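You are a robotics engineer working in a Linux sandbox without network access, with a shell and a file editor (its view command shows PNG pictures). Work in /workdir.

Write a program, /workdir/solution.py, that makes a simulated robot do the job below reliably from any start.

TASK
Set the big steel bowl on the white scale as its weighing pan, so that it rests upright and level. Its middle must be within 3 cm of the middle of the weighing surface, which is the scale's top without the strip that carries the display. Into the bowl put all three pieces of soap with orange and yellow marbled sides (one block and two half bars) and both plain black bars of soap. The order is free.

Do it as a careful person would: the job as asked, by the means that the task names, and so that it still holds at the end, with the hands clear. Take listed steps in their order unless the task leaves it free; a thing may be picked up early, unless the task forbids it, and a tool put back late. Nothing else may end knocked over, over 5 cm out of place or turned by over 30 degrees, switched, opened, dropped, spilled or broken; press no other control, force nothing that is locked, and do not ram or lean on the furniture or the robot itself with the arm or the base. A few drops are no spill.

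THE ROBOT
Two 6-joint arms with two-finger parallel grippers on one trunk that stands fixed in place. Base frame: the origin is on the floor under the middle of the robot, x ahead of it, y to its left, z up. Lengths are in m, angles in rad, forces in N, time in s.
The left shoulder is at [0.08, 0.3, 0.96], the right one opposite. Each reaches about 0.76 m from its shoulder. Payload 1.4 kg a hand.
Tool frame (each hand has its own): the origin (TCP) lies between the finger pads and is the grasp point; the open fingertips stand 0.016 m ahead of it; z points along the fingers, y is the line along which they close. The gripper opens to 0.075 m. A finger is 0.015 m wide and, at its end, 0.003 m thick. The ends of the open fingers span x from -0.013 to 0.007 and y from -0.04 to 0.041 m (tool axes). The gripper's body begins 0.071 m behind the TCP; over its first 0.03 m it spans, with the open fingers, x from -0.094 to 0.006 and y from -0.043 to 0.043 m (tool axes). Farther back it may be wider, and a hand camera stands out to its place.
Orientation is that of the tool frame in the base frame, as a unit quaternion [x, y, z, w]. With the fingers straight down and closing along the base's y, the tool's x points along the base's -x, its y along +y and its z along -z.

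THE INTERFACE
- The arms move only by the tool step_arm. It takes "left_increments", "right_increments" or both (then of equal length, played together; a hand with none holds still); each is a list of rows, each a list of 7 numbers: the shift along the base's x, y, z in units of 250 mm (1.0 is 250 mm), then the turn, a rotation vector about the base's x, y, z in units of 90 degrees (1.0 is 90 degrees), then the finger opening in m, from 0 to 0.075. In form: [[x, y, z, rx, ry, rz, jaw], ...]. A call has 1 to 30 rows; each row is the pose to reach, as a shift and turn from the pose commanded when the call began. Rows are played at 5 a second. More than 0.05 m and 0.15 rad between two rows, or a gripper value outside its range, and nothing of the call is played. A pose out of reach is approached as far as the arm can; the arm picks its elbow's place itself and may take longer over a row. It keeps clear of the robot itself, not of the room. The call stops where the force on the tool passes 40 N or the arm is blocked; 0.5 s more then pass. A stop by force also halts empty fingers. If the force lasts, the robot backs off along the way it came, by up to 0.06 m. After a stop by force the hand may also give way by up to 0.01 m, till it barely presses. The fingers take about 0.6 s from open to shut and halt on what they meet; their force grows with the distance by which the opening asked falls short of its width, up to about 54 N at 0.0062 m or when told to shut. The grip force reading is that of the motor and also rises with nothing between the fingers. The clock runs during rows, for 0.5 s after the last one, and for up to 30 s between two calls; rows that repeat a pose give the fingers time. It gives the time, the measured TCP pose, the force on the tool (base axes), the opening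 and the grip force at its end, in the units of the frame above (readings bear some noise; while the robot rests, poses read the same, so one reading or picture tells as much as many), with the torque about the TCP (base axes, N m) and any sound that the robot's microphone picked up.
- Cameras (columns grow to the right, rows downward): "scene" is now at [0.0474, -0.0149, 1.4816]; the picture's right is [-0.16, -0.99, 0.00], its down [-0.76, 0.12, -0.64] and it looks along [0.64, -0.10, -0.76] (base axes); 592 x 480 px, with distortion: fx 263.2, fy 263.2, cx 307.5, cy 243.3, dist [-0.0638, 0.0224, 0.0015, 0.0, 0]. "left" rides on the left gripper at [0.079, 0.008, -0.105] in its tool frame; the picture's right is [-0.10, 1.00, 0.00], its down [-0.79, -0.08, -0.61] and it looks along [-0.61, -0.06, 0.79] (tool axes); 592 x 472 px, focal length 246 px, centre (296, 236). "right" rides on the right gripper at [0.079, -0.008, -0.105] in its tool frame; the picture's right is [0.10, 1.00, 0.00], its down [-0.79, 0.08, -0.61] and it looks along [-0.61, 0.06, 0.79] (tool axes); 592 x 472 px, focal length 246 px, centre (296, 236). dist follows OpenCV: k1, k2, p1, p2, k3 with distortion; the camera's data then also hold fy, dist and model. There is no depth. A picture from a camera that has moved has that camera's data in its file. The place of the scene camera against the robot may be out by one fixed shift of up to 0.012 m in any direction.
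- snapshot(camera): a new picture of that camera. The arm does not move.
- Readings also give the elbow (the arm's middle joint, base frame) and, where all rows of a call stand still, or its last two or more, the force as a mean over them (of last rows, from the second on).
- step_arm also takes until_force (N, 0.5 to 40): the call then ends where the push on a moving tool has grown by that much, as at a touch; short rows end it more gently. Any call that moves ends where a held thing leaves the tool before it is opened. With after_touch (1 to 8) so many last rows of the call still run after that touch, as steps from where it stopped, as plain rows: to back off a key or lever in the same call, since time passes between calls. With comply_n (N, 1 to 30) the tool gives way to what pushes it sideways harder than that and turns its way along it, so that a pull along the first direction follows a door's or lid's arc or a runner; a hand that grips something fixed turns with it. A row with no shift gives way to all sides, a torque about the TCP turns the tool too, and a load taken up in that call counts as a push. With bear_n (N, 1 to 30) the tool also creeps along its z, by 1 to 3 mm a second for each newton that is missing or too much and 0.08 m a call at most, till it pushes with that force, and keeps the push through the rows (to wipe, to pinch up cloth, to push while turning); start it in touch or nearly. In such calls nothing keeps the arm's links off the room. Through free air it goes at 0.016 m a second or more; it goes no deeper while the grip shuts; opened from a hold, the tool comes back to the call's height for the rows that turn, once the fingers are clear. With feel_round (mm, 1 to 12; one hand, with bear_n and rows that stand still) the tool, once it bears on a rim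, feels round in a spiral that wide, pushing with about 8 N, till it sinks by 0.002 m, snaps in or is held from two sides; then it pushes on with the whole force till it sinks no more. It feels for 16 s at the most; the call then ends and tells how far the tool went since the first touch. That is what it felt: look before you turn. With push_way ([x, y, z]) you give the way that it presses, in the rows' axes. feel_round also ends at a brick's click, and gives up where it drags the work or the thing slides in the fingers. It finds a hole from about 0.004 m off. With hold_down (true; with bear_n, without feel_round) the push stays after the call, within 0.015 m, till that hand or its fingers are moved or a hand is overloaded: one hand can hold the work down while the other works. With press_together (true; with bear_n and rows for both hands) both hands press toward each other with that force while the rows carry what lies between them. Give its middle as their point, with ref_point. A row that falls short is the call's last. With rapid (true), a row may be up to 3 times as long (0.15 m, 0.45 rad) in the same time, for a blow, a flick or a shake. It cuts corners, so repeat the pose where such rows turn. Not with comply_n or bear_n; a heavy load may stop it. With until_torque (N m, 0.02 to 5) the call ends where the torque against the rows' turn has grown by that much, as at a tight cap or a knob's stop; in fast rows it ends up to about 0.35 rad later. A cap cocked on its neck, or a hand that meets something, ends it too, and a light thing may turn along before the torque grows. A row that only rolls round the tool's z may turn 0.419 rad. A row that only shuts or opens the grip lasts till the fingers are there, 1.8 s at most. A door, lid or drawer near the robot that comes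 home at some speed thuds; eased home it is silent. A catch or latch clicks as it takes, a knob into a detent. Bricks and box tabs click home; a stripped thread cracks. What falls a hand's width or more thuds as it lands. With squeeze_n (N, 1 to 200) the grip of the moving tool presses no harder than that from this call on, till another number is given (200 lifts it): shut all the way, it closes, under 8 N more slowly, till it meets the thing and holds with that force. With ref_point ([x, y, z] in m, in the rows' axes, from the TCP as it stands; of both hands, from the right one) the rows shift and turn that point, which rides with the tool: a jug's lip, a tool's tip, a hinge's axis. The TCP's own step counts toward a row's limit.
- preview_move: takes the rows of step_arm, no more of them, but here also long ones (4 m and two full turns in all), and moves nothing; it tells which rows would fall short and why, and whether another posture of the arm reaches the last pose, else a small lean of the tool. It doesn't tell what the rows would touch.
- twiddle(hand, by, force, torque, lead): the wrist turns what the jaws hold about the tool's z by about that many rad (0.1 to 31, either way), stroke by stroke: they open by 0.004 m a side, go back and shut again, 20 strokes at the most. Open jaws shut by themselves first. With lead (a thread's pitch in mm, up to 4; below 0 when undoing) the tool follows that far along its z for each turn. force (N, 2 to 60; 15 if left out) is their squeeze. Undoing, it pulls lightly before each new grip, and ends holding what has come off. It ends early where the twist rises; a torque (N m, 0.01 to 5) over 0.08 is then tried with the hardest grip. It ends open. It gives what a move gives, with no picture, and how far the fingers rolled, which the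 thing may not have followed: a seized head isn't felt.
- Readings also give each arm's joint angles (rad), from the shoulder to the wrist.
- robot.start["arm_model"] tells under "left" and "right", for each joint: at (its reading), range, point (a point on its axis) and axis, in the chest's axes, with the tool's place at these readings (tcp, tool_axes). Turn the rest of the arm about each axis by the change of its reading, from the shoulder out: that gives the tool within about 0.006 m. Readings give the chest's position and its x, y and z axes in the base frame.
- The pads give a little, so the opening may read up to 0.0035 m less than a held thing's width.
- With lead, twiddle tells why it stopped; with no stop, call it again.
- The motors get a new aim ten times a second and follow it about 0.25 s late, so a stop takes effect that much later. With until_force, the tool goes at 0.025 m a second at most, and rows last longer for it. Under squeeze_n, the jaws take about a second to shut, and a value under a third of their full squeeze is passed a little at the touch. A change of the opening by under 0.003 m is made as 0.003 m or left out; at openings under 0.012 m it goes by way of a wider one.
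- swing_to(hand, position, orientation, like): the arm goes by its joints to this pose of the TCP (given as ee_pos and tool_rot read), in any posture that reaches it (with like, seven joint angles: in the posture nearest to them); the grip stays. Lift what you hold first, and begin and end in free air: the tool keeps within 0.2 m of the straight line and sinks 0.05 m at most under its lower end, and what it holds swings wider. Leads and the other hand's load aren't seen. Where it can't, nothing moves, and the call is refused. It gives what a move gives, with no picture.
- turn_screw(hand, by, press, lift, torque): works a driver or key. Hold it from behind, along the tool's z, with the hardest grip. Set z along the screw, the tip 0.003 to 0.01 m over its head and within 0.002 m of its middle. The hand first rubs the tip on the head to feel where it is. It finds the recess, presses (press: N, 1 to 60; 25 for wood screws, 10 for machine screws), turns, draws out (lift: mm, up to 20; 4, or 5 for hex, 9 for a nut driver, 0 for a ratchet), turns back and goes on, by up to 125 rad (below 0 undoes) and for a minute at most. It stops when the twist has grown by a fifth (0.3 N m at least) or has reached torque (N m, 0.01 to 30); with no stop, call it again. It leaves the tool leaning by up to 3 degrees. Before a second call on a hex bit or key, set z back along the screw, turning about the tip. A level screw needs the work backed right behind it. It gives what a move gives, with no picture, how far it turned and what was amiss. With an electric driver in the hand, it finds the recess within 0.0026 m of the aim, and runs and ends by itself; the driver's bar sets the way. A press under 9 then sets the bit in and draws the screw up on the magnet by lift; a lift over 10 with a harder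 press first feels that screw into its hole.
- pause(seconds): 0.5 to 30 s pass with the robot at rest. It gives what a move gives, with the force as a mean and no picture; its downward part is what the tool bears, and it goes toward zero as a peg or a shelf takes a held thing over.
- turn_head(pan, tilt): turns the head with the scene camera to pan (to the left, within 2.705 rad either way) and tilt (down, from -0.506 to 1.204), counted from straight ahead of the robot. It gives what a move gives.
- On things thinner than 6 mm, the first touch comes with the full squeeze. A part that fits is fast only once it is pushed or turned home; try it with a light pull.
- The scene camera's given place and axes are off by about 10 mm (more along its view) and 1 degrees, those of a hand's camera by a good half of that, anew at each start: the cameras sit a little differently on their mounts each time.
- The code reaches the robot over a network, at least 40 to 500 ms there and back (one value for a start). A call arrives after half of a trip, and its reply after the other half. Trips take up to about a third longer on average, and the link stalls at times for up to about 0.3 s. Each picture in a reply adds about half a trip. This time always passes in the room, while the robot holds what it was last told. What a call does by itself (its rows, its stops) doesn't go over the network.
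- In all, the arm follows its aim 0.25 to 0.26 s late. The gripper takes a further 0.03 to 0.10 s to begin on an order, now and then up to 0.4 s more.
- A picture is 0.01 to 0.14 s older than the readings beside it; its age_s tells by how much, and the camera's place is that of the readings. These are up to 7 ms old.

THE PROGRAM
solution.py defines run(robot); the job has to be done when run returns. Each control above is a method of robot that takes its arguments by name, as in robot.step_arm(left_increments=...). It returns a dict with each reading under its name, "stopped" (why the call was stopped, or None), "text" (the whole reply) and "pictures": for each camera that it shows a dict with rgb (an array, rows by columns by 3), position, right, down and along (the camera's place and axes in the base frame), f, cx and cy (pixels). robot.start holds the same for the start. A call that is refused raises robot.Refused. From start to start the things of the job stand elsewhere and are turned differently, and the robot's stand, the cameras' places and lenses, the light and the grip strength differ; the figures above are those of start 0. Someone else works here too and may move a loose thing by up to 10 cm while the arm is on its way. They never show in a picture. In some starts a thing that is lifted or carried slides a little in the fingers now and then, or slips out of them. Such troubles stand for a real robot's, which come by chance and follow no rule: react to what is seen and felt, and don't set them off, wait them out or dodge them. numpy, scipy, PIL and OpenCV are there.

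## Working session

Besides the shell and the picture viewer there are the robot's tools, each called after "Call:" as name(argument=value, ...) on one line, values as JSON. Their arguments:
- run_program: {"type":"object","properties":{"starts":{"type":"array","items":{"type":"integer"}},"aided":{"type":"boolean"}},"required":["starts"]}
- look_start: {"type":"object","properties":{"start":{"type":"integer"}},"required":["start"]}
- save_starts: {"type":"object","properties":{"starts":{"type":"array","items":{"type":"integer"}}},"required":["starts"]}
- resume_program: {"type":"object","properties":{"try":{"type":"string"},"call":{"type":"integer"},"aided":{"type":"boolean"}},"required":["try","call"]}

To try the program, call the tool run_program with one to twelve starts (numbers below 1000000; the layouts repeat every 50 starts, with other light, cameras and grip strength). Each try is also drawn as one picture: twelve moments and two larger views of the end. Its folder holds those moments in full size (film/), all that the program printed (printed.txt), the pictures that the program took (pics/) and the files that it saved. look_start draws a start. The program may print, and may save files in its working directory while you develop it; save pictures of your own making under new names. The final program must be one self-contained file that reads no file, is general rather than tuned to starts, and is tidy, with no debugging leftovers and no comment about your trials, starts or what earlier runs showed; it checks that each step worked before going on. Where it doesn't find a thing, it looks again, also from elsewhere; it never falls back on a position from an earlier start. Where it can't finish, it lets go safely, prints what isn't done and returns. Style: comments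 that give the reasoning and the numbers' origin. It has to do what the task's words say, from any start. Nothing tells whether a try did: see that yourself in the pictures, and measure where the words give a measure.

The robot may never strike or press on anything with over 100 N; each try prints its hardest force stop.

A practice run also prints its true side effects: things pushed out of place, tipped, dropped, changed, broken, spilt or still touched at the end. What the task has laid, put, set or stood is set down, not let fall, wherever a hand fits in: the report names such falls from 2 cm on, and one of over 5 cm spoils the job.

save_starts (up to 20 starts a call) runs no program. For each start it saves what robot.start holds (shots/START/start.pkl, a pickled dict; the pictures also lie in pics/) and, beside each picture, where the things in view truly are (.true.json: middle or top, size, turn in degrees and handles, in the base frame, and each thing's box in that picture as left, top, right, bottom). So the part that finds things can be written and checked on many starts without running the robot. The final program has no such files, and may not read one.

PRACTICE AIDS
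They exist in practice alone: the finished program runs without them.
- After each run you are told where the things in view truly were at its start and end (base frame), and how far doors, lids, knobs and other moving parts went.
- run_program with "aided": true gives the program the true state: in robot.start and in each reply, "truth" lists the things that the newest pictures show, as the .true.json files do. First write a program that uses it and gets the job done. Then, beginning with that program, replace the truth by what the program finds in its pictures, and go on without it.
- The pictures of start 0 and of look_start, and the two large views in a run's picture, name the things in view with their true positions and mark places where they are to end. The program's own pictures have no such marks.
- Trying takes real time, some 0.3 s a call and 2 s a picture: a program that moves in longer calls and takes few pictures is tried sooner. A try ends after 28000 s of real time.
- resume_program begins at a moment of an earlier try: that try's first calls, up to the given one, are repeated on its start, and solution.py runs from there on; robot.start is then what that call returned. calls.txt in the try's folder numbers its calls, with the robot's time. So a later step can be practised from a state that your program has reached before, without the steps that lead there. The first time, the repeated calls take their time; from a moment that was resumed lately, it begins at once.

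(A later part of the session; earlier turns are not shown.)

```bash
cd /workdir; cat src/p3.py
```

```text
# ----------------------------------------------------------------------------- kinematics

# Link lengths and joint ranges, as the robot's arm model gives them.
UPPER_ARM, FOREARM, ELBOW_KINK, WRIST_LINK = 0.264, np.hypot(0.245, 0.06), np.arctan2(0.06, 0.245), 0.074
SHOULDER_OUT = 0.02
WRIST_TO_TCP = np.array([0.044, 0.0, 0.1663])
WRIST_RANGE = np.array([1.535, 1.535, 2.059])                  # pitch, yaw and roll, either way
POINTING_AHEAD = np.array([[0.0, 0.0, 1.0], [0.0, 1.0, 0.0], [-1.0, 0.0, 0.0]])


def shoulder(side):
    return np.array([0.06, 0.3 * side, 0.96])


def joints_for(side, position, axes):
    """The six joint angles for a pose, and the length by which the arm could still stretch."""
    x, z = axes[..., 0], axes[..., 2]
    wrist = position - axes @ WRIST_TO_TCP - shoulder(side)
    swing = np.arctan2(wrist[..., 1], wrist[..., 0])
    c, s = np.cos(swing), np.sin(swing)
    pitch = np.arctan2(-z[..., 2], z[..., 0] * c + z[..., 1] * s)
    yaw = np.arcsin(np.clip(z[..., 1] * c - z[..., 0] * s, -1, 1))
    out = np.hypot(wrist[..., 0], wrist[..., 1]) - SHOULDER_OUT - WRIST_LINK * np.cos(pitch)
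    up = wrist[..., 2] + WRIST_LINK * np.sin(pitch)
    span = np.hypot(out, up)
    bend = np.arccos(np.clip((span ** 2 - UPPER_ARM ** 2 - FOREARM ** 2) / (2 * UPPER_ARM * FOREARM), -1, 1))
    lift = np.arctan2(out, up) - np.arctan2(FOREARM * np.sin(bend), UPPER_ARM + FOREARM * np.cos(bend))
    unrolled = -vector(np.sin(pitch) * c, np.sin(pitch) * s, np.cos(pitch))
    roll = np.arctan2((np.cross(unrolled, x) * z).sum(-1), (unrolled * x).sum(-1))
    flex = pitch - (lift + bend + ELBOW_KINK - np.pi / 2)
    return np.stack([swing, lift, bend, flex, yaw, roll], -1), UPPER_ARM + FOREARM - span


def pose_for(side, joints):
    swing, lift, bend, flex, yaw, roll = np.moveaxis(joints, -1, 0)
    pitch = lift + bend + ELBOW_KINK + flex - np.pi / 2
    out = SHOULDER_OUT + UPPER_ARM * np.sin(lift) + FOREARM * np.sin(lift + bend) + WRIST_LINK * np.cos(pitch)
    up = UPPER_ARM * np.cos(lift) + FOREARM * np.cos(lift + bend) - WRIST_LINK * np.sin(pitch)
    axes = about(2, swing) @ about(1, pitch) @ about(2, yaw) @ POINTING_AHEAD @ about(2, roll)
    return shoulder(side) + vector(out * np.cos(swing), out * np.sin(swing), up) + axes @ WRIST_TO_TCP, axes


def joint_slack(joints):
    """What is left of the tightest joint's range, at 0.1 m per rad so that it compares with lengths."""
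    return 0.1 * np.minimum((WRIST_RANGE - abs(joints[..., 3:])).min(-1), 1.19 - abs(joints[..., 2] - 1.45))


def sensitivity(side, joints):
    """How the hand shifts and turns with each of the six joints, and with two shifts of the whole arm."""
    (position, axes), (moved, turned) = pose_for(side, joints), pose_for(side, joints + 1e-5 * np.eye(6))
    return np.c_[np.c_[moved - position, turn_between(axes, turned)].T / 1e-5, np.eye(6, 3), np.eye(6, 3)]


@functools.lru_cache(maxsize=8)
def hand_shape(opening):
    """The hand as spheres in the tool frame: centres and radii. The first FINGER_SPHERES are fingers."""
    spheres = []
    for way in (1, -1):
        for t in (0, 0.1, 0.2, 0.32, 0.45, 0.6, 0.8, 1):        # from the tip of the wedge to its base
            radius = 0.0015 + 0.009 * t ** 1.5
            front, back = 0.006 - 0.002 * t - radius, -0.003 - 0.087 * t + radius
            spheres += [(x, way * (opening / 2 + radius), 0.015 - 0.076 * t, radius)
                        for x in (front, (front + back) / 2, back)]
    spheres += [(x, y, -0.086, 0.017) for x in (-0.079, -0.044, -0.009) for y in (-0.03, -0.01, 0.01, 0.03)]
    spheres += [(-0.044, 0, z, 0.035) for z in (-0.12, -0.145, -0.17)]                     # wrist
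    spheres += [(x, 0, -0.123 + 0.12 * x, 0.007) for x in np.arange(-0.005, 0.07, 0.01)]   # camera stalk
    spheres += [(0.085, 0, -0.113, 0.021)]                                                 # camera
    spheres = np.array(spheres)
    return spheres[:, :3], spheres[:, 3]


FINGER_SPHERES = 48
# The finger's outline as its own camera sees it: x, distance outside the pad's face, z.
FINGER_OUTLINE = np.array([[-41, 0, -38], [-7.3, 0, 12], [8, 0.8, 14.5], [8.3, 7.2, -17.3], [6.5, 19.4, -41]]) / 1000


# ------------------------------------------------------------------------------------ arms

class Arm:
    """One arm. It is told true poses and allows for how far its readings were seen to be off."""

    def __init__(self, robot, name):
        self.robot, self.name, self.side = robot, name, 1 if name == 'left' else -1
        self.note(robot.start)
        self.aim = self.reading                                # the pose last commanded
        self.opening = OPEN                                    # the opening last commanded
        self.load = np.zeros((0, 3))                           # points of what it holds, tool frame
        self.parted = self.load                                # where the last load left the hand
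        self.held_width = 0.0
        self.origin, self.trail = [], []                       # joints where it lifted the load, and commands since
        self.forget()
        picture, (position, axes) = robot.start['pictures'][name], self.reading
        self.camera_at = (picture['position'] - position) @ axes
        self.camera_axes = axes.T @ np.array([picture[way] for way in ('right', 'down', 'along')]).T
        self.calibrate_camera(picture)

    def forget(self):
        """Start afresh with the errors: an offset of each joint, a shift of the arm against the room
        as the head camera sees it, and a further shift against the thing at hand. The joints may be
        3 degrees off each, but in such a way that the TCP is out by only some millimetres at the
        bench's edge. The head camera adds a centimetre."""
        self.errors, self.covariance = np.zeros(12), np.diag(np.square([0.05] * 6 + [0] * 6))
        self.learn(sensitivity(self.side, np.array([0, 0.6, 0.8, 1.3, 0, 0]))[:3], np.zeros(3), 0.005 ** 2 * np.eye(3))
        self.covariance[6:8, 6:8] = 0.008 ** 2 * np.eye(2)

    def change_target(self):
        """Each thing has its own error of place, which says nothing about the next one's."""
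        self.errors[9:] = self.covariance[9:] = self.covariance[:, 9:] = 0
        self.covariance[9:, 9:] = np.diag(np.square([0.005, 0.005, 0.002]))

    def learn(self, slopes, miss, noise):
        """A Kalman filter's update from three measures that depend on the errors with these slopes."""
        gain = self.covariance @ slopes.T @ np.linalg.inv(slopes @ self.covariance @ slopes.T + noise)
        self.errors = self.errors + gain @ miss
        self.covariance = self.covariance - gain @ slopes @ self.covariance

    def note(self, reply):
        self.reading = (np.array(reply[self.name + '_ee_pos']),
                        Rotation.from_quat(reply[self.name + '_tool_rot']).as_matrix())
        self.joints = joints_for(self.side, *self.reading)[0]
        self.width = reply[self.name + '_gripper_width']

    def pose_at(self, joints):
        """Where the hand truly is when its joints read like this."""
        position, axes = pose_for(self.side, joints + self.errors[:6])
        return position + self.errors[6:9] + self.errors[9:], axes

    def joints_at(self, position, axes):
        """What the joints read at a true pose, and how far within the arm's reach it lies."""
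        joints, spare = joints_for(self.side, position - self.errors[6:9] - self.errors[9:], axes)
        joints -= self.errors[:6]
        return joints, np.minimum(spare, joint_slack(joints))

    @property
    def pose(self):
        return self.pose_at(self.joints)

    @property
    def slopes(self):
        return sensitivity(self.side, self.joints + self.errors[:6])

    @property
    def doubt(self):
        """How far the hand may be shifted and turned from its pose, as standard deviations."""
        return np.sqrt(np.diag(self.slopes @ self.covariance @ self.slopes.T))

    @property
    def holding(self):
        return len(self.load) > 0

    def slack(self, position, axes):
        return self.joints_at(position, axes)[1]

    def body(self, position, axes, opening):
        """The spheres of the hand at a pose, and two for the wrist's motor, which stands out ahead."""
        centres, radii = hand_shape(opening)
        wrist = position - axes @ WRIST_TO_TCP
        ahead = np.cross(axes[..., 2], np.cross(UP, wrist - shoulder(self.side)))
        motor = wrist[..., None, :] + (ahead / length(ahead)[..., None])[..., None, :] * [[0.04], [0.08]]
        return np.concatenate([placed(centres, position, axes), motor], -2), np.r_[radii, 0.035, 0.035]

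    def within_reach(self, position, axes):
        """The nearest command (as read) that the joints allow: the robot ends a call at any other.
        The elbow stays bent by 15 degrees, as a straighter arm reads its friction as a large force."""
        joints, spare = joints_for(self.side, position, axes)
        if spare < 0.0045:
            outward = position - axes @ WRIST_TO_TCP - shoulder(self.side) + WRIST_LINK * UP
            joints, _ = joints_for(self.side, position - outward / length(outward) * (0.0045 - spare), axes)
        joints[3:] = np.clip(joints[3:], 0.01 - WRIST_RANGE, WRIST_RANGE - 0.01)
        return pose_for(self.side, joints)

    def eased(self, position, axes):
        """A pose to look from. High and far out, the wrist can't point the fingers as steeply down."""
        sideways = np.cross(position - shoulder(self.side), UP)
        choices = rotation(np.linspace(0, 0.5, 26)[:, None] * sideways / length(sideways)) @ axes
        return position, choices[np.minimum(self.slack(position, choices), 0.008).argmax()]

    def play(self, poses, pace=0.03, hold=0):
        """Command poses (as read) in turn, at most pace per row; hold adds rows at the last one."""
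        path = [self.aim]
        for position, axes in (self.within_reach(*pose) for pose in poses):
            start, start_axes = path[-1]
            turn = turn_between(start_axes, axes)
            count = int(np.ceil(max(length(position - start) / pace, length(turn) / (4 * pace), 0.01)))
            path += [(start + (position - start) * k / count, rotation(turn * k / count) @ start_axes)
                     for k in range(1, count + 1)]
        path = path[1:] + path[-1:] * hold
        while path:
            part, path = path[:30], path[30:]
            rows = [[*(position - self.aim[0]) / 0.25, *turn_between(self.aim[1], axes) / (np.pi / 2), self.opening]
                    for position, axes in part]
            reply = self.robot.step_arm(**{self.name + '_increments': rows})
            self.note(reply)
            # After a stop or a row out of reach the robot counts on from where the hand is.
            short = 'out of reach' in reply['text']
            self.aim = self.reading if reply['stopped'] or short else part[-1]
            if self.holding and self.width < self.held_width / 2:
                self.part_with_load()
                raise Setback('the load slipped out of the fingers')
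            if reply['stopped']:
                raise Setback('the arm was stopped: %s' % reply['stopped'])
            done = 1 + np.argmin([length(pose[0] - self.aim[0]) for pose in part]) if short else len(part)
            self.trail += part[:done]
            if short and part[done:] + path:
                return self.play(part[done:] + path, pace)

    def set_opening(self, opening, ease=0.0):
        """Move the fingers; ease shifts the command meanwhile, so that the arm stops pressing."""
        self.opening = float(np.clip(opening, 0, OPEN))
        self.play([(self.aim[0] + ease, self.aim[1])], hold=4)

    def move(self, position, axes, pace=0.015, tolerance=0.002):
        """Go straight to a pose and work off the sag and the friction, which are up to 2 cm."""
        goal, goal_axes = pose_for(self.side, self.joints_at(position, axes)[0])
        for attempt in range(5):
            miss, turn = goal - self.reading[0], turn_between(self.reading[1], goal_axes)
            if attempt and length(miss) < tolerance * (1 + attempt / 4) and length(turn) < 0.025:
                break
            gain = 0.8 if attempt else 1.0
            # The arm is a spring of about 0.3 N per mm: these bounds keep a blocked hand near 10 N.
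            lead = np.clip(self.aim[0] + gain * miss - goal, -0.022, (0.025, 0.022, 0.06))
            lead_turn = np.clip(turn_between(goal_axes, rotation(gain * turn) @ self.aim[1]), -0.12, 0.12)
            self.play([(goal + lead, rotation(lead_turn) @ goal_axes)], pace)

    def approach(self, position, axes):
        """Move in between things, and go no farther if the hand doesn't get there."""
        self.move(position, axes, 0.01)
        if length(position - self.pose[0]) > 0.007:
            raise Setback("something is in the hand's way")

    def feel(self, way, distance, press=0.009):
        """Step along a way till the hand falls behind its command by press; gives by how much it has.

        The force readings drown in the joints' friction, but a light touch holds the soft arm back.
        A free hand keeps its lag to within 4 mm, once the first step has taken up the friction.
        """
        start, lags = self.reading[0], []
        while (self.reading[0] - start) @ way < distance and len(lags) < distance / 0.005 + 5:
            self.play([(self.aim[0] + 0.005 * way, self.aim[1])])
            lags.append((self.aim[0] - self.reading[0]) @ way)
            behind = lags[-1] - np.median(lags[:4])
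            if behind > press:
                break
        return max(behind, 0)

    def take(self, points, width):
        """Shut the fingers on a thing, given by its points, and check its width between them."""
        opening = self.opening
        self.set_opening(0)
        found = self.width
        if abs(found - width) > 0.011:
            self.set_opening(opening)
            raise Setback('the fingers shut to %.0f mm instead of %.0f mm' % (1000 * found, 1000 * width))
        position, axes = self.pose
        self.load, self.held_width = (points - position) @ axes, found
        self.origin, self.trail = [self.joints], []

    def lift(self, position, axes):
        self.move(position, axes, 0.01, 0.006)
        self.origin, self.trail = self.origin + [self.joints], []

    def part_with_load(self):
        self.load, self.parted = self.load[:0], placed(self.load, *self.pose)

    def let_go(self, ease=0.0):
        """Open by 9 mm a side: enough to free the load, and little to push its neighbours with."""
        self.part_with_load()
        self.set_opening(self.held_width + 0.018, ease)

    def back_out(self):
        """Return the load along the way it came, and rise between straight up and the fingers' line."""
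        if self.holding:
            self.play(self.trail[::-1], 0.02)
            for joints in self.origin[::-1]:
                self.move(*self.pose_at(joints), 0.01, 0.003)
            self.let_go()
        way = UP - self.aim[1][:, 2]
        self.play([(self.aim[0] + way / way[2] * np.clip(1.1 - self.aim[0][2], 0, 0.11), self.aim[1])], 0.015)

    def travel(self, position, axes, room):
        """Go to a pose in an arc that keeps the hand and its load clear of the room's things."""
        first, last = self.joints, self.joints_at(position, axes)[0]
        coarse = np.r_[0:FINGER_SPHERES:4, 2:FINGER_SPHERES:7, FINGER_SPHERES:FINGER_SPHERES + 23:2, -3:0]
        load = self.load[::max(1, len(self.load) // 30)]
        t = (1 - np.cos(np.linspace(0, np.pi, 21))) / 2         # closer together near both ends
        # The arc is the joints' straight way plus three bows. The wrist keeps the hand's attitude
        # against the bows of the three big joints, and has one bow of its own.
        keeping = np.c_[np.eye(3), [0, -1, -1], np.zeros((3, 2))]
        bows = np.array([np.outer(np.sin(waves * np.pi * t), joints) for waves, some in
                         ((1, keeping), (2, keeping), (3, keeping), (1, np.eye(6)[3:])) for joints in some])

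        def arcs(trials):
            return first + np.outer(t, last - first) + np.tensordot(trials, bows, 1)

        def cost(trials):
            joints = arcs(trials)
            at, turned = self.pose_at(joints)
            points, radii = self.body(at, turned, max(self.width, self.opening))
            points, radii = points[..., coarse, :], radii[coarse]
            gaps = (room.clearance(points) - radii).min(-1)
            steps, risk = length(np.diff(at, axis=1)), 0
            if self.holding:
                gaps = np.minimum(gaps, room.clearance(placed(load, at, turned), nearer_stock=0.02).min(-1))
                risk = room.drop_risk(at + turned @ load.mean(0))[:, 1:]
            # 35 mm covers the sag, a load that droops, and the corners that the lagging arm cuts.
            # Near an end that has less room, the hand only has to draw away steadily.
            margins = np.minimum(0.035, np.minimum(*(gaps[:, end] + 0.3 * length(at - at[:, end]) for end in ([0], [-1]))))
            return ((steps * (1 + risk) + 6 * steps ** 2).sum(1) + 400 * np.square(short_of(margins, gaps)).sum(1)
                    + 30 * short_of(0.006, joint_slack(joints)).sum(1) + 0.15 * np.square(trials).sum(1)
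                    + 3 * short_of(min(0.3, first[2], last[2]), joints[..., 2]).sum(1))

        raised = np.zeros(12)
        raised[1] = -0.2 * min(1, 8 * length(position - self.pose[0]))
        best, _ = minimise(cost, raised, np.repeat([0.14, 0.07, 0.04, 0.14], 3), 20, 150)
        path = list(zip(*pose_for(self.side, arcs(best)[1:])))
        self.play([(at + 0.006 * UP, turned) for at, turned in path])       # the arm hangs about 6 mm low

    def look(self):
        """A view from the hand's camera, squared with the room, with the hand and its load masked."""
        view = View(self.robot.snapshot(camera=self.name)['pictures'][self.name], self.camera_at, self.camera_axes)
        centres, radii = hand_shape(self.width)
        lumps = centres[:, None] + radii[:, None, None] * NORMALS
        half = FINGER_SPHERES // 2
        for part in (lumps[:half], lumps[half:FINGER_SPHERES], self.load, CORNERS * (0.1, 0.12, 0.04) - (0.04, 0, 0.076)):
            if len(part):
                view.hide(part.reshape(-1, 3), 4)
        # From one look to the next the joints' play and the links' bending change.
        self.covariance = self.covariance + np.diag(np.square([0.003] * 6 + [0.0005] * 3 + [0.003, 0.003, 0.001]))
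        view.axes = self.pose[1] @ self.camera_axes
        self.learn(self.slopes[3:], view.squaring_turn(self.doubt[3:] + 0.008), 0.01 ** 2 * np.eye(3))
        position, axes = self.pose
        view.position, view.axes = position + axes @ self.camera_at, axes @ self.camera_axes
        return view

    def calibrate_camera(self, picture):
        """Find where the camera really sits, from the open fingers in a picture: it may be 8 mm off."""
        view = View(picture, self.camera_at, self.camera_axes)
        t = np.linspace(0, len(FINGER_OUTLINE) - 1, 41)
        line = np.array([np.interp(t, range(len(FINGER_OUTLINE)), part) for part in FINGER_OUTLINE.T]).T
        fingers = np.array([(line + (0, OPEN / 2, 0)) * (1, way, 1) for way in (1, -1)])
        ends = fingers[:, :-1].reshape(-1, 3), fingers[:, 1:].reshape(-1, 3)
        best = np.zeros(3)
        for blur, spread in ((3, 0.005), (0, 0.0015)):
            best, lowest = minimise(lambda some: -view.along(*(end - some[:, None] for end in ends), blur)[0].mean(1),
                                    best, [spread] * 3, 8, 400)
        if -lowest > 0.3:                                      # the fingers score 0.4 to 0.65
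            self.camera_at = self.camera_at + best

    def locate(self, pivot, score, loose=0.0):
        """Fit a thing that is expected at pivot to the hand's view. It stands level at a known
        height, unless it is loose (up to 1): then it may lean in any way.

        score(centres, turns, blur) rates poses of the thing. Gives the score, the rotation that
        it has turned by, and how far from its expected place it shows against the fingers.
        """
        doubt = np.r_[self.doubt[:3] + (0.005, 0.005, 0.002), 0.008, 0.008, 0.12]
        doubt += loose * np.array([0.004, 0.004, 0.008, 0.2, 0.2, 0.1])

        def cost(blur):
            return lambda some: (0.008 * np.square(some / doubt).sum(1)
                                 - score(pivot + some[:, :3], rotation(some[:, 3:]), blur))

        tipping = 1 if loose else 0.3
        spreads = [doubt * (scale, scale, 1, tipping, tipping, scale) for scale in (0.5, 1, 1.5, 2.5)]
        coarse = [minimise(cost(4), np.zeros(6), spread, 6, 400)[0] for spread in spreads]
        middle = [minimise(cost(2), start, doubt * 0.5, 7, 200)[0] for start in coarse]
        best, _ = min((minimise(cost(0), start, doubt * 0.25, 8, 200) for start in middle), key=lambda fit: fit[1])
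        best, lowest = minimise(cost(0), best, doubt * 0.15, 12, 200)
        if loose:
            return -lowest, rotation(best[3:]), best[:3]
        # What a level thing seems to lean by is the hand's own error.
        return -lowest, about(2, best[5]), best[:3] + np.cross(best[3:] * (1, 1, 0), self.pose[0] - pivot)
```

```bash
cd /workdir; cat src/p4.py
```

```text
# -------------------------------------------------------------------------------- planning

class Room:
    """What is known of the bench: its front edge, the scale, the bowl and the soap."""

    def __init__(self):
        self.front = self.scale = self.bowl = None
        self.pieces, self.pile = [], []                        # on the bench, and in the bowl
        self.settled, self.background = [], None               # the pieces when nothing was amiss, and the view round them
        self.decoys = []                                       # what a close look showed to be other soap

    @property
    def pan(self):
        """The middle of the weighing surface."""
        return self.scale.centre + self.scale.axes @ (-DISPLAY_STRIP / 2, 0, SCALE[2] / 2)

    def put_bowl(self, bowl):
        """The bowl is here now, and the pile has come with it."""
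        for piece in self.pile:
            piece.centre += bowl.foot - self.bowl.foot
        self.bowl = bowl

    def without(self, *pieces):
        rest = copy.copy(self)
        rest.pieces = [piece for piece in self.pieces if piece not in pieces]
        return rest

    def strayed(self, piece):
        """Whether a piece lies away from where there was one when nothing was amiss."""
        return min((length(piece.centre - old.centre) for old in self.settled if old.kind == piece.kind), default=0) > 0.012

    def level_at(self, places):
        """The height of what a thing would stand on at these places."""
        over_scale = self.scale.gap(vector(places[..., 0], places[..., 1], self.scale.centre[2])) < 0
        return np.where(over_scale, self.scale.top, BENCH)

    def bowl_at(self, places):
        """How the bowl stands with its foot at these x and y. Beside the scale's edge it leans away."""
        places = vector(places[..., 0], places[..., 1], self.scale.centre[2])
        local = (places - self.scale.centre) @ self.scale.axes
        away = (local - np.clip(local, -SCALE / 2, SCALE / 2)) @ self.scale.axes.T
        reach = length(away)
        lean = (reach > 0) * short_of(SCALE[2], np.interp(reach, BOWL_R, BOWL_Z)) / (reach + BOWL_R[1])
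        places[..., 2] = self.level_at(places) + BOWL_R[1] * lean
        return Bowl(places, rotation(np.cross(UP, away) * (lean / (reach + 1e-9))[..., None]))

    def gap(self, points):
        gaps = points[..., 2] - BENCH
        for thing in [self.scale, self.bowl] + self.pieces + self.pile:
            if thing is not None:
                gaps = np.minimum(gaps, thing.gap(points))
        return gaps

    def pile_gap(self, points):
        """Distance from what a piece would come to lie on in the bowl."""
        return np.min([self.bowl.above_floor(points)] + [piece.gap(points) for piece in self.pile], 0)

    def drop_risk(self, points):
        """What harm a piece could do that slipped here: it should be low, and over the bowl or the
        middle of the free strip, from where it reaches neither the floor nor the stock."""
        aside = points[..., 0] - self.front - 0.058
        beside_bowl = ramp(length((points - self.bowl.foot)[..., :2]), 0.07, 0.11)
        return 10 * (points[..., 2] - BENCH) + beside_bowl * np.maximum(-80 * aside, 40 * aside)

    def stock_gap(self, points):
        """Distance from where other soap may stand: anywhere behind the strip, but not by the bowl."""
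        gaps = np.maximum(self.front + STOCK_FROM - points[..., 0], points[..., 2] - BENCH - STOCK_HEIGHT)
        return np.maximum(gaps, 0.17 - length((points - self.bowl.foot)[..., :2]))

    def clearance(self, points, nearer_stock=0.0):
        """Distance from all that a passing hand must avoid. Here the bowl counts as solid."""
        return np.min([self.gap(points), self.stock_gap(points) + nearer_stock, 3 * self.bowl.outside(points)], 0)


class Reach:
    """Where the hand takes or leaves a thing of some width, and the straight way back from there."""

    def __init__(self, position, axes, back, width, cost=0.0, opening=OPEN):
        self.position, self.axes, self.back, self.width, self.cost = position, axes, back, width, cost
        self.opening = opening

    def pose(self, away=0.0, up=0.0):
        return self.position + away * self.back + up * UP, self.axes

    def turn(self, pivot, turn):
        self.position = pivot + turn @ (self.position - pivot)
        self.axes, self.back = turn @ self.axes, turn @ self.back


NEAR, STAND_OFF = 0.033, 0.06        # the fingertips are just clear of a piece, and well clear of it


def plan_grip(arm, room, piece, quarter, lean, play):
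    """A grip with the fingers heading along one of the piece's four level directions.

    lean is the tilt wished for. Leaning forward, the hand takes the near end and can lay the
    piece down flat; leaning back, it takes the far end and the piece hangs deep into the bowl.
    play is the room between each open finger and the piece.
    """
    frame = piece.axes @ about(2, quarter * np.pi / 2)
    run, width = piece.size[quarter % 2], piece.size[1 - quarter % 2]
    under = [other for other in room.pieces if other.gap(piece.centre - UP * (piece.size[2] / 2 + 0.005)) < 0]
    others, skin = room.without(piece, *under), piece.skin()[::3]
    opening, in_stock = min(OPEN, width + 2 * play), max(0, 0.003 - room.stock_gap(skin).min())
    # One that has strayed among the stock may lie right against it.
    behind = piece.corners()[:, 0].max() + 0.004 if in_stock and room.strayed(piece) else np.inf
    wish = np.array([lean, 0, 0, -np.sign(lean) * max(0, run / 2 - 0.019),
                     max(0, piece.size[2] / 2 - 0.014), lean * 0.6])

    def unpack(trials):
        tilt, bank, skew, along, height, slope = trials.T
        return (piece.centre + vector(along, 0, height) @ frame.T, frame @ hand_axes(skew, tilt, bank),
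                frame @ hand_axes(skew, slope, bank) @ -UP)

    def cost(trials):
        position, axes, back = unpack(trials)
        total = abs(trials - wish) @ (0.02, 0.05, 0.04, 0.6, 0.4, 0.005)
        # The fingertips must reach far enough down the piece, but not to what it lies on.
        tips = placed(hand_shape(width)[0][:FINGER_SPHERES], position - piece.centre, axes) @ frame[:, 2]
        tips = piece.size[2] / 2 + tips.reshape(len(trials), 2, -1).min(2)
        total += 4 * short_of(0.007, tips.min(1)) + 4 * short_of(tips.max(1), piece.size[2] - 0.014)
        total += 4 * short_of(abs(trials[:, 3]), run / 2 - 0.014) + short_of(abs(trials[:, 1:3]), 0.27).sum(1)
        total += short_of(abs(trials[:, 5]), 0.7)
        for away in (0, NEAR, STAND_OFF):
            at = position + away * back
            points, radii = arm.body(at, axes, opening)
            finger = np.arange(len(radii)) < FINGER_SPHERES
            margin = np.where(finger & (points[..., 2] < piece.top), 0.003, 0.016)
            total += 6 * short_of(0.01, arm.slack(at, axes))
            total += 4 * short_of(margin + radii, others.gap(points)).max(1)
            total += 4 * short_of(0.016, others.bowl.gap(points) - radii).max(1)
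            total += 3 * short_of(0.006 + radii, piece.gap(points)).max(1)
            for other in under:
                total += 2 * short_of(0.01 + radii, other.gap(points))[:, ~finger].max(1)
            # The hand keeps out of where stock may stand. Round a piece that lies there, it can only try to.
            weight = np.maximum(2 * ramp(piece.gap(points), 0.075, 0.1), 0.2 if in_stock else 1.5)
            total += (weight * short_of(margin + 0.004 + radii, room.stock_gap(points))).max(1)
            total += 1.5 * short_of(radii, np.maximum(behind - points[..., 0], points[..., 2] - BENCH - STOCK_HEIGHT)).max(1)
            if away:
                total += 3 * short_of(0.006, others.gap(skin + away * back[:, None] + 0.004 * UP).min(1))
                # The camera has to see the piece from here, past the bowl.
                sight = np.linspace(at + axes @ arm.camera_at, piece.centre, 7, axis=1)
                total += short_of(0.015, room.bowl.outside(sight)).max(1)
        return total

    best, lowest = minimise(cost, wish, [0.3, 0.08, 0.14, 0.008, 0.004, 0.3], 14, 120)
    return Reach(*(part[0] for part in unpack(best[None])), width, lowest - play, opening)


def plan_lift(arm, room, grip):
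    """Raise a piece by 4 cm: steeply, so as not to drag it, and away from what hangs over it."""
    x, y = np.mgrid[-0.032:0.033:0.004, -0.032:0.033:0.004].reshape(2, -1)
    shares = np.array([0.4, 0.7, 1])
    at = grip.position + vector(x, y, 0.04)[:, None] * shares[:, None]
    axes = np.broadcast_to(grip.axes, at.shape + (3,))
    points, radii = arm.body(at, axes, arm.width)
    points, radii = np.concatenate([points, placed(arm.load, at, axes)], 2), np.r_[radii, np.zeros(len(arm.load))]
    costs = (4 * short_of(0.025 * shares, (room.gap(points) - radii).min(2)) + 6 * short_of(0.006, arm.slack(at, axes))
             + short_of(0.01, (room.stock_gap(points) - radii).min(2))).sum(1)
    costs += 0.012 * room.drop_risk(at[:, -1] + grip.axes @ arm.load.mean(0)) + 20 * (x * x + y * y)
    return at[costs.argmin(), -1], grip.axes


FEEL_FROM = 0.045        # the hand feels its way over this length, as the pile is known only roughly


def plan_lay(arm, room, load, width):
    """The pose that brings the middle of a held piece lowest in the bowl.

    Whatever height is left at the release the piece may still slide or topple down. The bowl is
    at the end of the arm's reach, so the hand comes in tilted, its camera outside the rim.
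    """
    bowl, middle = room.bowl, load.mean(0)
    lengthwise = np.linalg.svd(load - middle, full_matrices=False)[2][0]
    bearing = np.arctan2(*(bowl.foot - shoulder(arm.side))[1::-1])

    def unpack(trials):
        heading, tilt, roll, slope = trials.T[:4]
        return (bowl.foot + trials[:, 4:] @ about(2, bearing).T, hand_axes(bearing + heading, tilt) @ about(2, roll),
                hand_axes(bearing + heading, slope) @ -UP)

    def cost(trials):
        position, axes, back = unpack(trials)
        piece = placed(load, position, axes)
        x, y, z = (position + axes @ middle).T
        upright = abs(axes @ lengthwise)[:, 2]
        # Rolled far, one finger would be under the piece; nearly upright, the piece would stay standing.
        total = z - bowl.foot[2] + 0.012 * abs(trials[:, 2]) + 0.3 * short_of(upright, 0.8) + 0.01 * upright
        touch = room.pile_gap(piece).min(1)
        total += 6 * short_of(0, touch) + 0.4 * abs(touch)
        if width < 0.025:                                      # on edge atop the pile, it would tip the next one off
            for other in room.pile:
                total += 1.5 * short_of(0.02, other.gap(vector(x, y, other.centre[2])))
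        # Pressed on its steep wall, the bowl tips at about 2 N.
        total += 2 * short_of(length((piece - bowl.foot)[..., :2]).max(1), 0.095) + short_of(abs(trials[:, 3]), 0.7)
        for away in (0, FEEL_FROM / 2, FEEL_FROM, 0.085, 0.13):
            at = position + away * back
            points, radii = arm.body(at, axes, width + 0.014)
            total += (6 if away < 0.05 else 1) * short_of(0.008, arm.slack(at, axes))
            total += 4 * short_of(0.008 + radii, bowl.gap(points)).max(1)
            if away < FEEL_FROM:
                total += 2 * short_of(radii, room.without(*room.pieces).gap(points)).max(1)
            if away:
                moved = piece + away * back[:, None]
                total += 3 * short_of(min(away / 2, 0.016), bowl.gap(moved).min(1))
                for other in room.pile:
                    total += 3 * short_of(min(away / 4, 0.015), other.gap(moved).min(1))
        if room.pile:                                          # which may be lower than it is thought
            points, radii = arm.body(position - 0.015 * back, axes, width + 0.014)
            total += short_of(0.003 + radii, bowl.gap(points)).max(1)
        return total

    starts = [[0, 0.8, roll, 0.3, -0.035, across, 0.08] for roll, across in
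              ((0, 0), (0, 0.04), (0, -0.04), (1.5, 0), (-1.5, 0))]
    spread = [0.25, 0.15, 0.3, 0.2, 0.02, 0.015, 0.015]
    best, _ = min((minimise(cost, start, spread, 7, 100) for start in starts), key=lambda fit: fit[1])
    best, lowest = minimise(cost, best, np.multiply(spread, 0.4), 12, 120)
    return Reach(*(part[0] for part in unpack(best[None])), width, lowest)


def room_below(room, lay, load):
    """How far the hand may feel on beyond a planned lay before it, or the piece, meets the bowl."""
    centres, radii = hand_shape(lay.width)
    depths = np.arange(0.008, 0.04, 0.002)
    at = lay.position - depths[:, None] * lay.back
    free = ((room.bowl.gap(placed(centres, at, lay.axes)) - radii).min(1) > 0) & \
           (room.bowl.above_floor(placed(load, at, lay.axes)).min(1) > -0.014)
    return depths[max(0, np.cumprod(free).sum() - 1)]


def plan_transfer(arm, room, piece):
    """Of all ways to grip a piece, the one that is safest to take and lets it down lowest."""
    plays = (0.014, 0.007) if room.strayed(piece) else (0.014,)
    grips = [plan_grip(arm, room, piece, quarter, lean, play)
             for quarter, lean, play in itertools.product(range(4), (0.7, -0.25, -0.7), plays)
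             if piece.size[1 - quarter % 2] < OPEN - 0.012]
    best = min(grip.cost for grip in grips)
    grips = sorted((grip for grip in grips if grip.cost < best + 0.03), key=lambda grip: grip.cost)[:4]
    for grip in grips:
        grip.cost += plan_lay(arm, room, (piece.skin() - grip.position) @ grip.axes, grip.width).cost
    return min(grips, key=lambda grip: grip.cost)


def resting_guess(kind, points, width, room):
    """Where a piece will lie that is let go with these surface points from a grip of this width:
    it comes down flat, then sinks and slides for as long as a slope of 1 in 4 takes it lower."""
    lengthwise = np.linalg.svd(points - points.mean(0), full_matrices=False)[2][0]
    across, tall = sorted(SOAP[kind][1:], key=lambda side: abs(side - width))
    piece = Box(kind, points.mean(0) + 0.02 * UP, about(2, np.arctan2(*lengthwise[1::-1])), (SOAP[kind][0], across, tall))
    steps = 0.002 * np.vstack([-UP, FLAT_CIRCLE - UP / 4])
    # Only what lies under its middle part keeps it from tipping off.
    skin = (piece.skin() - piece.centre) * (0.55, 0.55, 1)
    while True:
        gaps = np.minimum(room.pile_gap(skin + piece.centre + steps[:, None]).min(1),
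                          room.bowl.above_floor(piece.corners() + steps[:, None]).min(1) + 0.003)
        if gaps.max() < 0:
            return piece
        piece.centre += steps[0 if gaps[0] >= 0 else gaps.argmax()]


def rim_grip(bowl, bearing, tilt):
    """A grip over the bowl's lip at a bearing from its middle; the way back runs up the wall."""
    outward = bowl.axes @ about(2, bearing)
    wall = outward @ about(1, 0.22)                            # the wall leans out by about 13 degrees
    return Reach(bowl.rim + 0.122 * outward[..., 0] - 0.026 * wall[..., 2], wall @ hand_axes(np.pi / 2, tilt),
                 wall[..., 2], width=0.014)


def plan_carry(arm, bowl, goal):
    """Bearings of the grip where the bowl is taken and set down, and the hand's tilt."""
    def cost(trials):
        total = abs(trials - (-1.75, -1.75, 0.72)) @ (0.01, 0.01, 0.06)
        for standing, bearing in ((bowl, trials[:, 0]), (goal, trials[:, 1])):
            for away in (0, 0.08):
                total += 3 * short_of(0.025, arm.slack(*rim_grip(standing, bearing, trials[:, 2]).pose(away)))
        return total
    return minimise(cost, [-1.75, -1.75, 0.72], [0.3, 0.3, 0.1], 8)[0]
```

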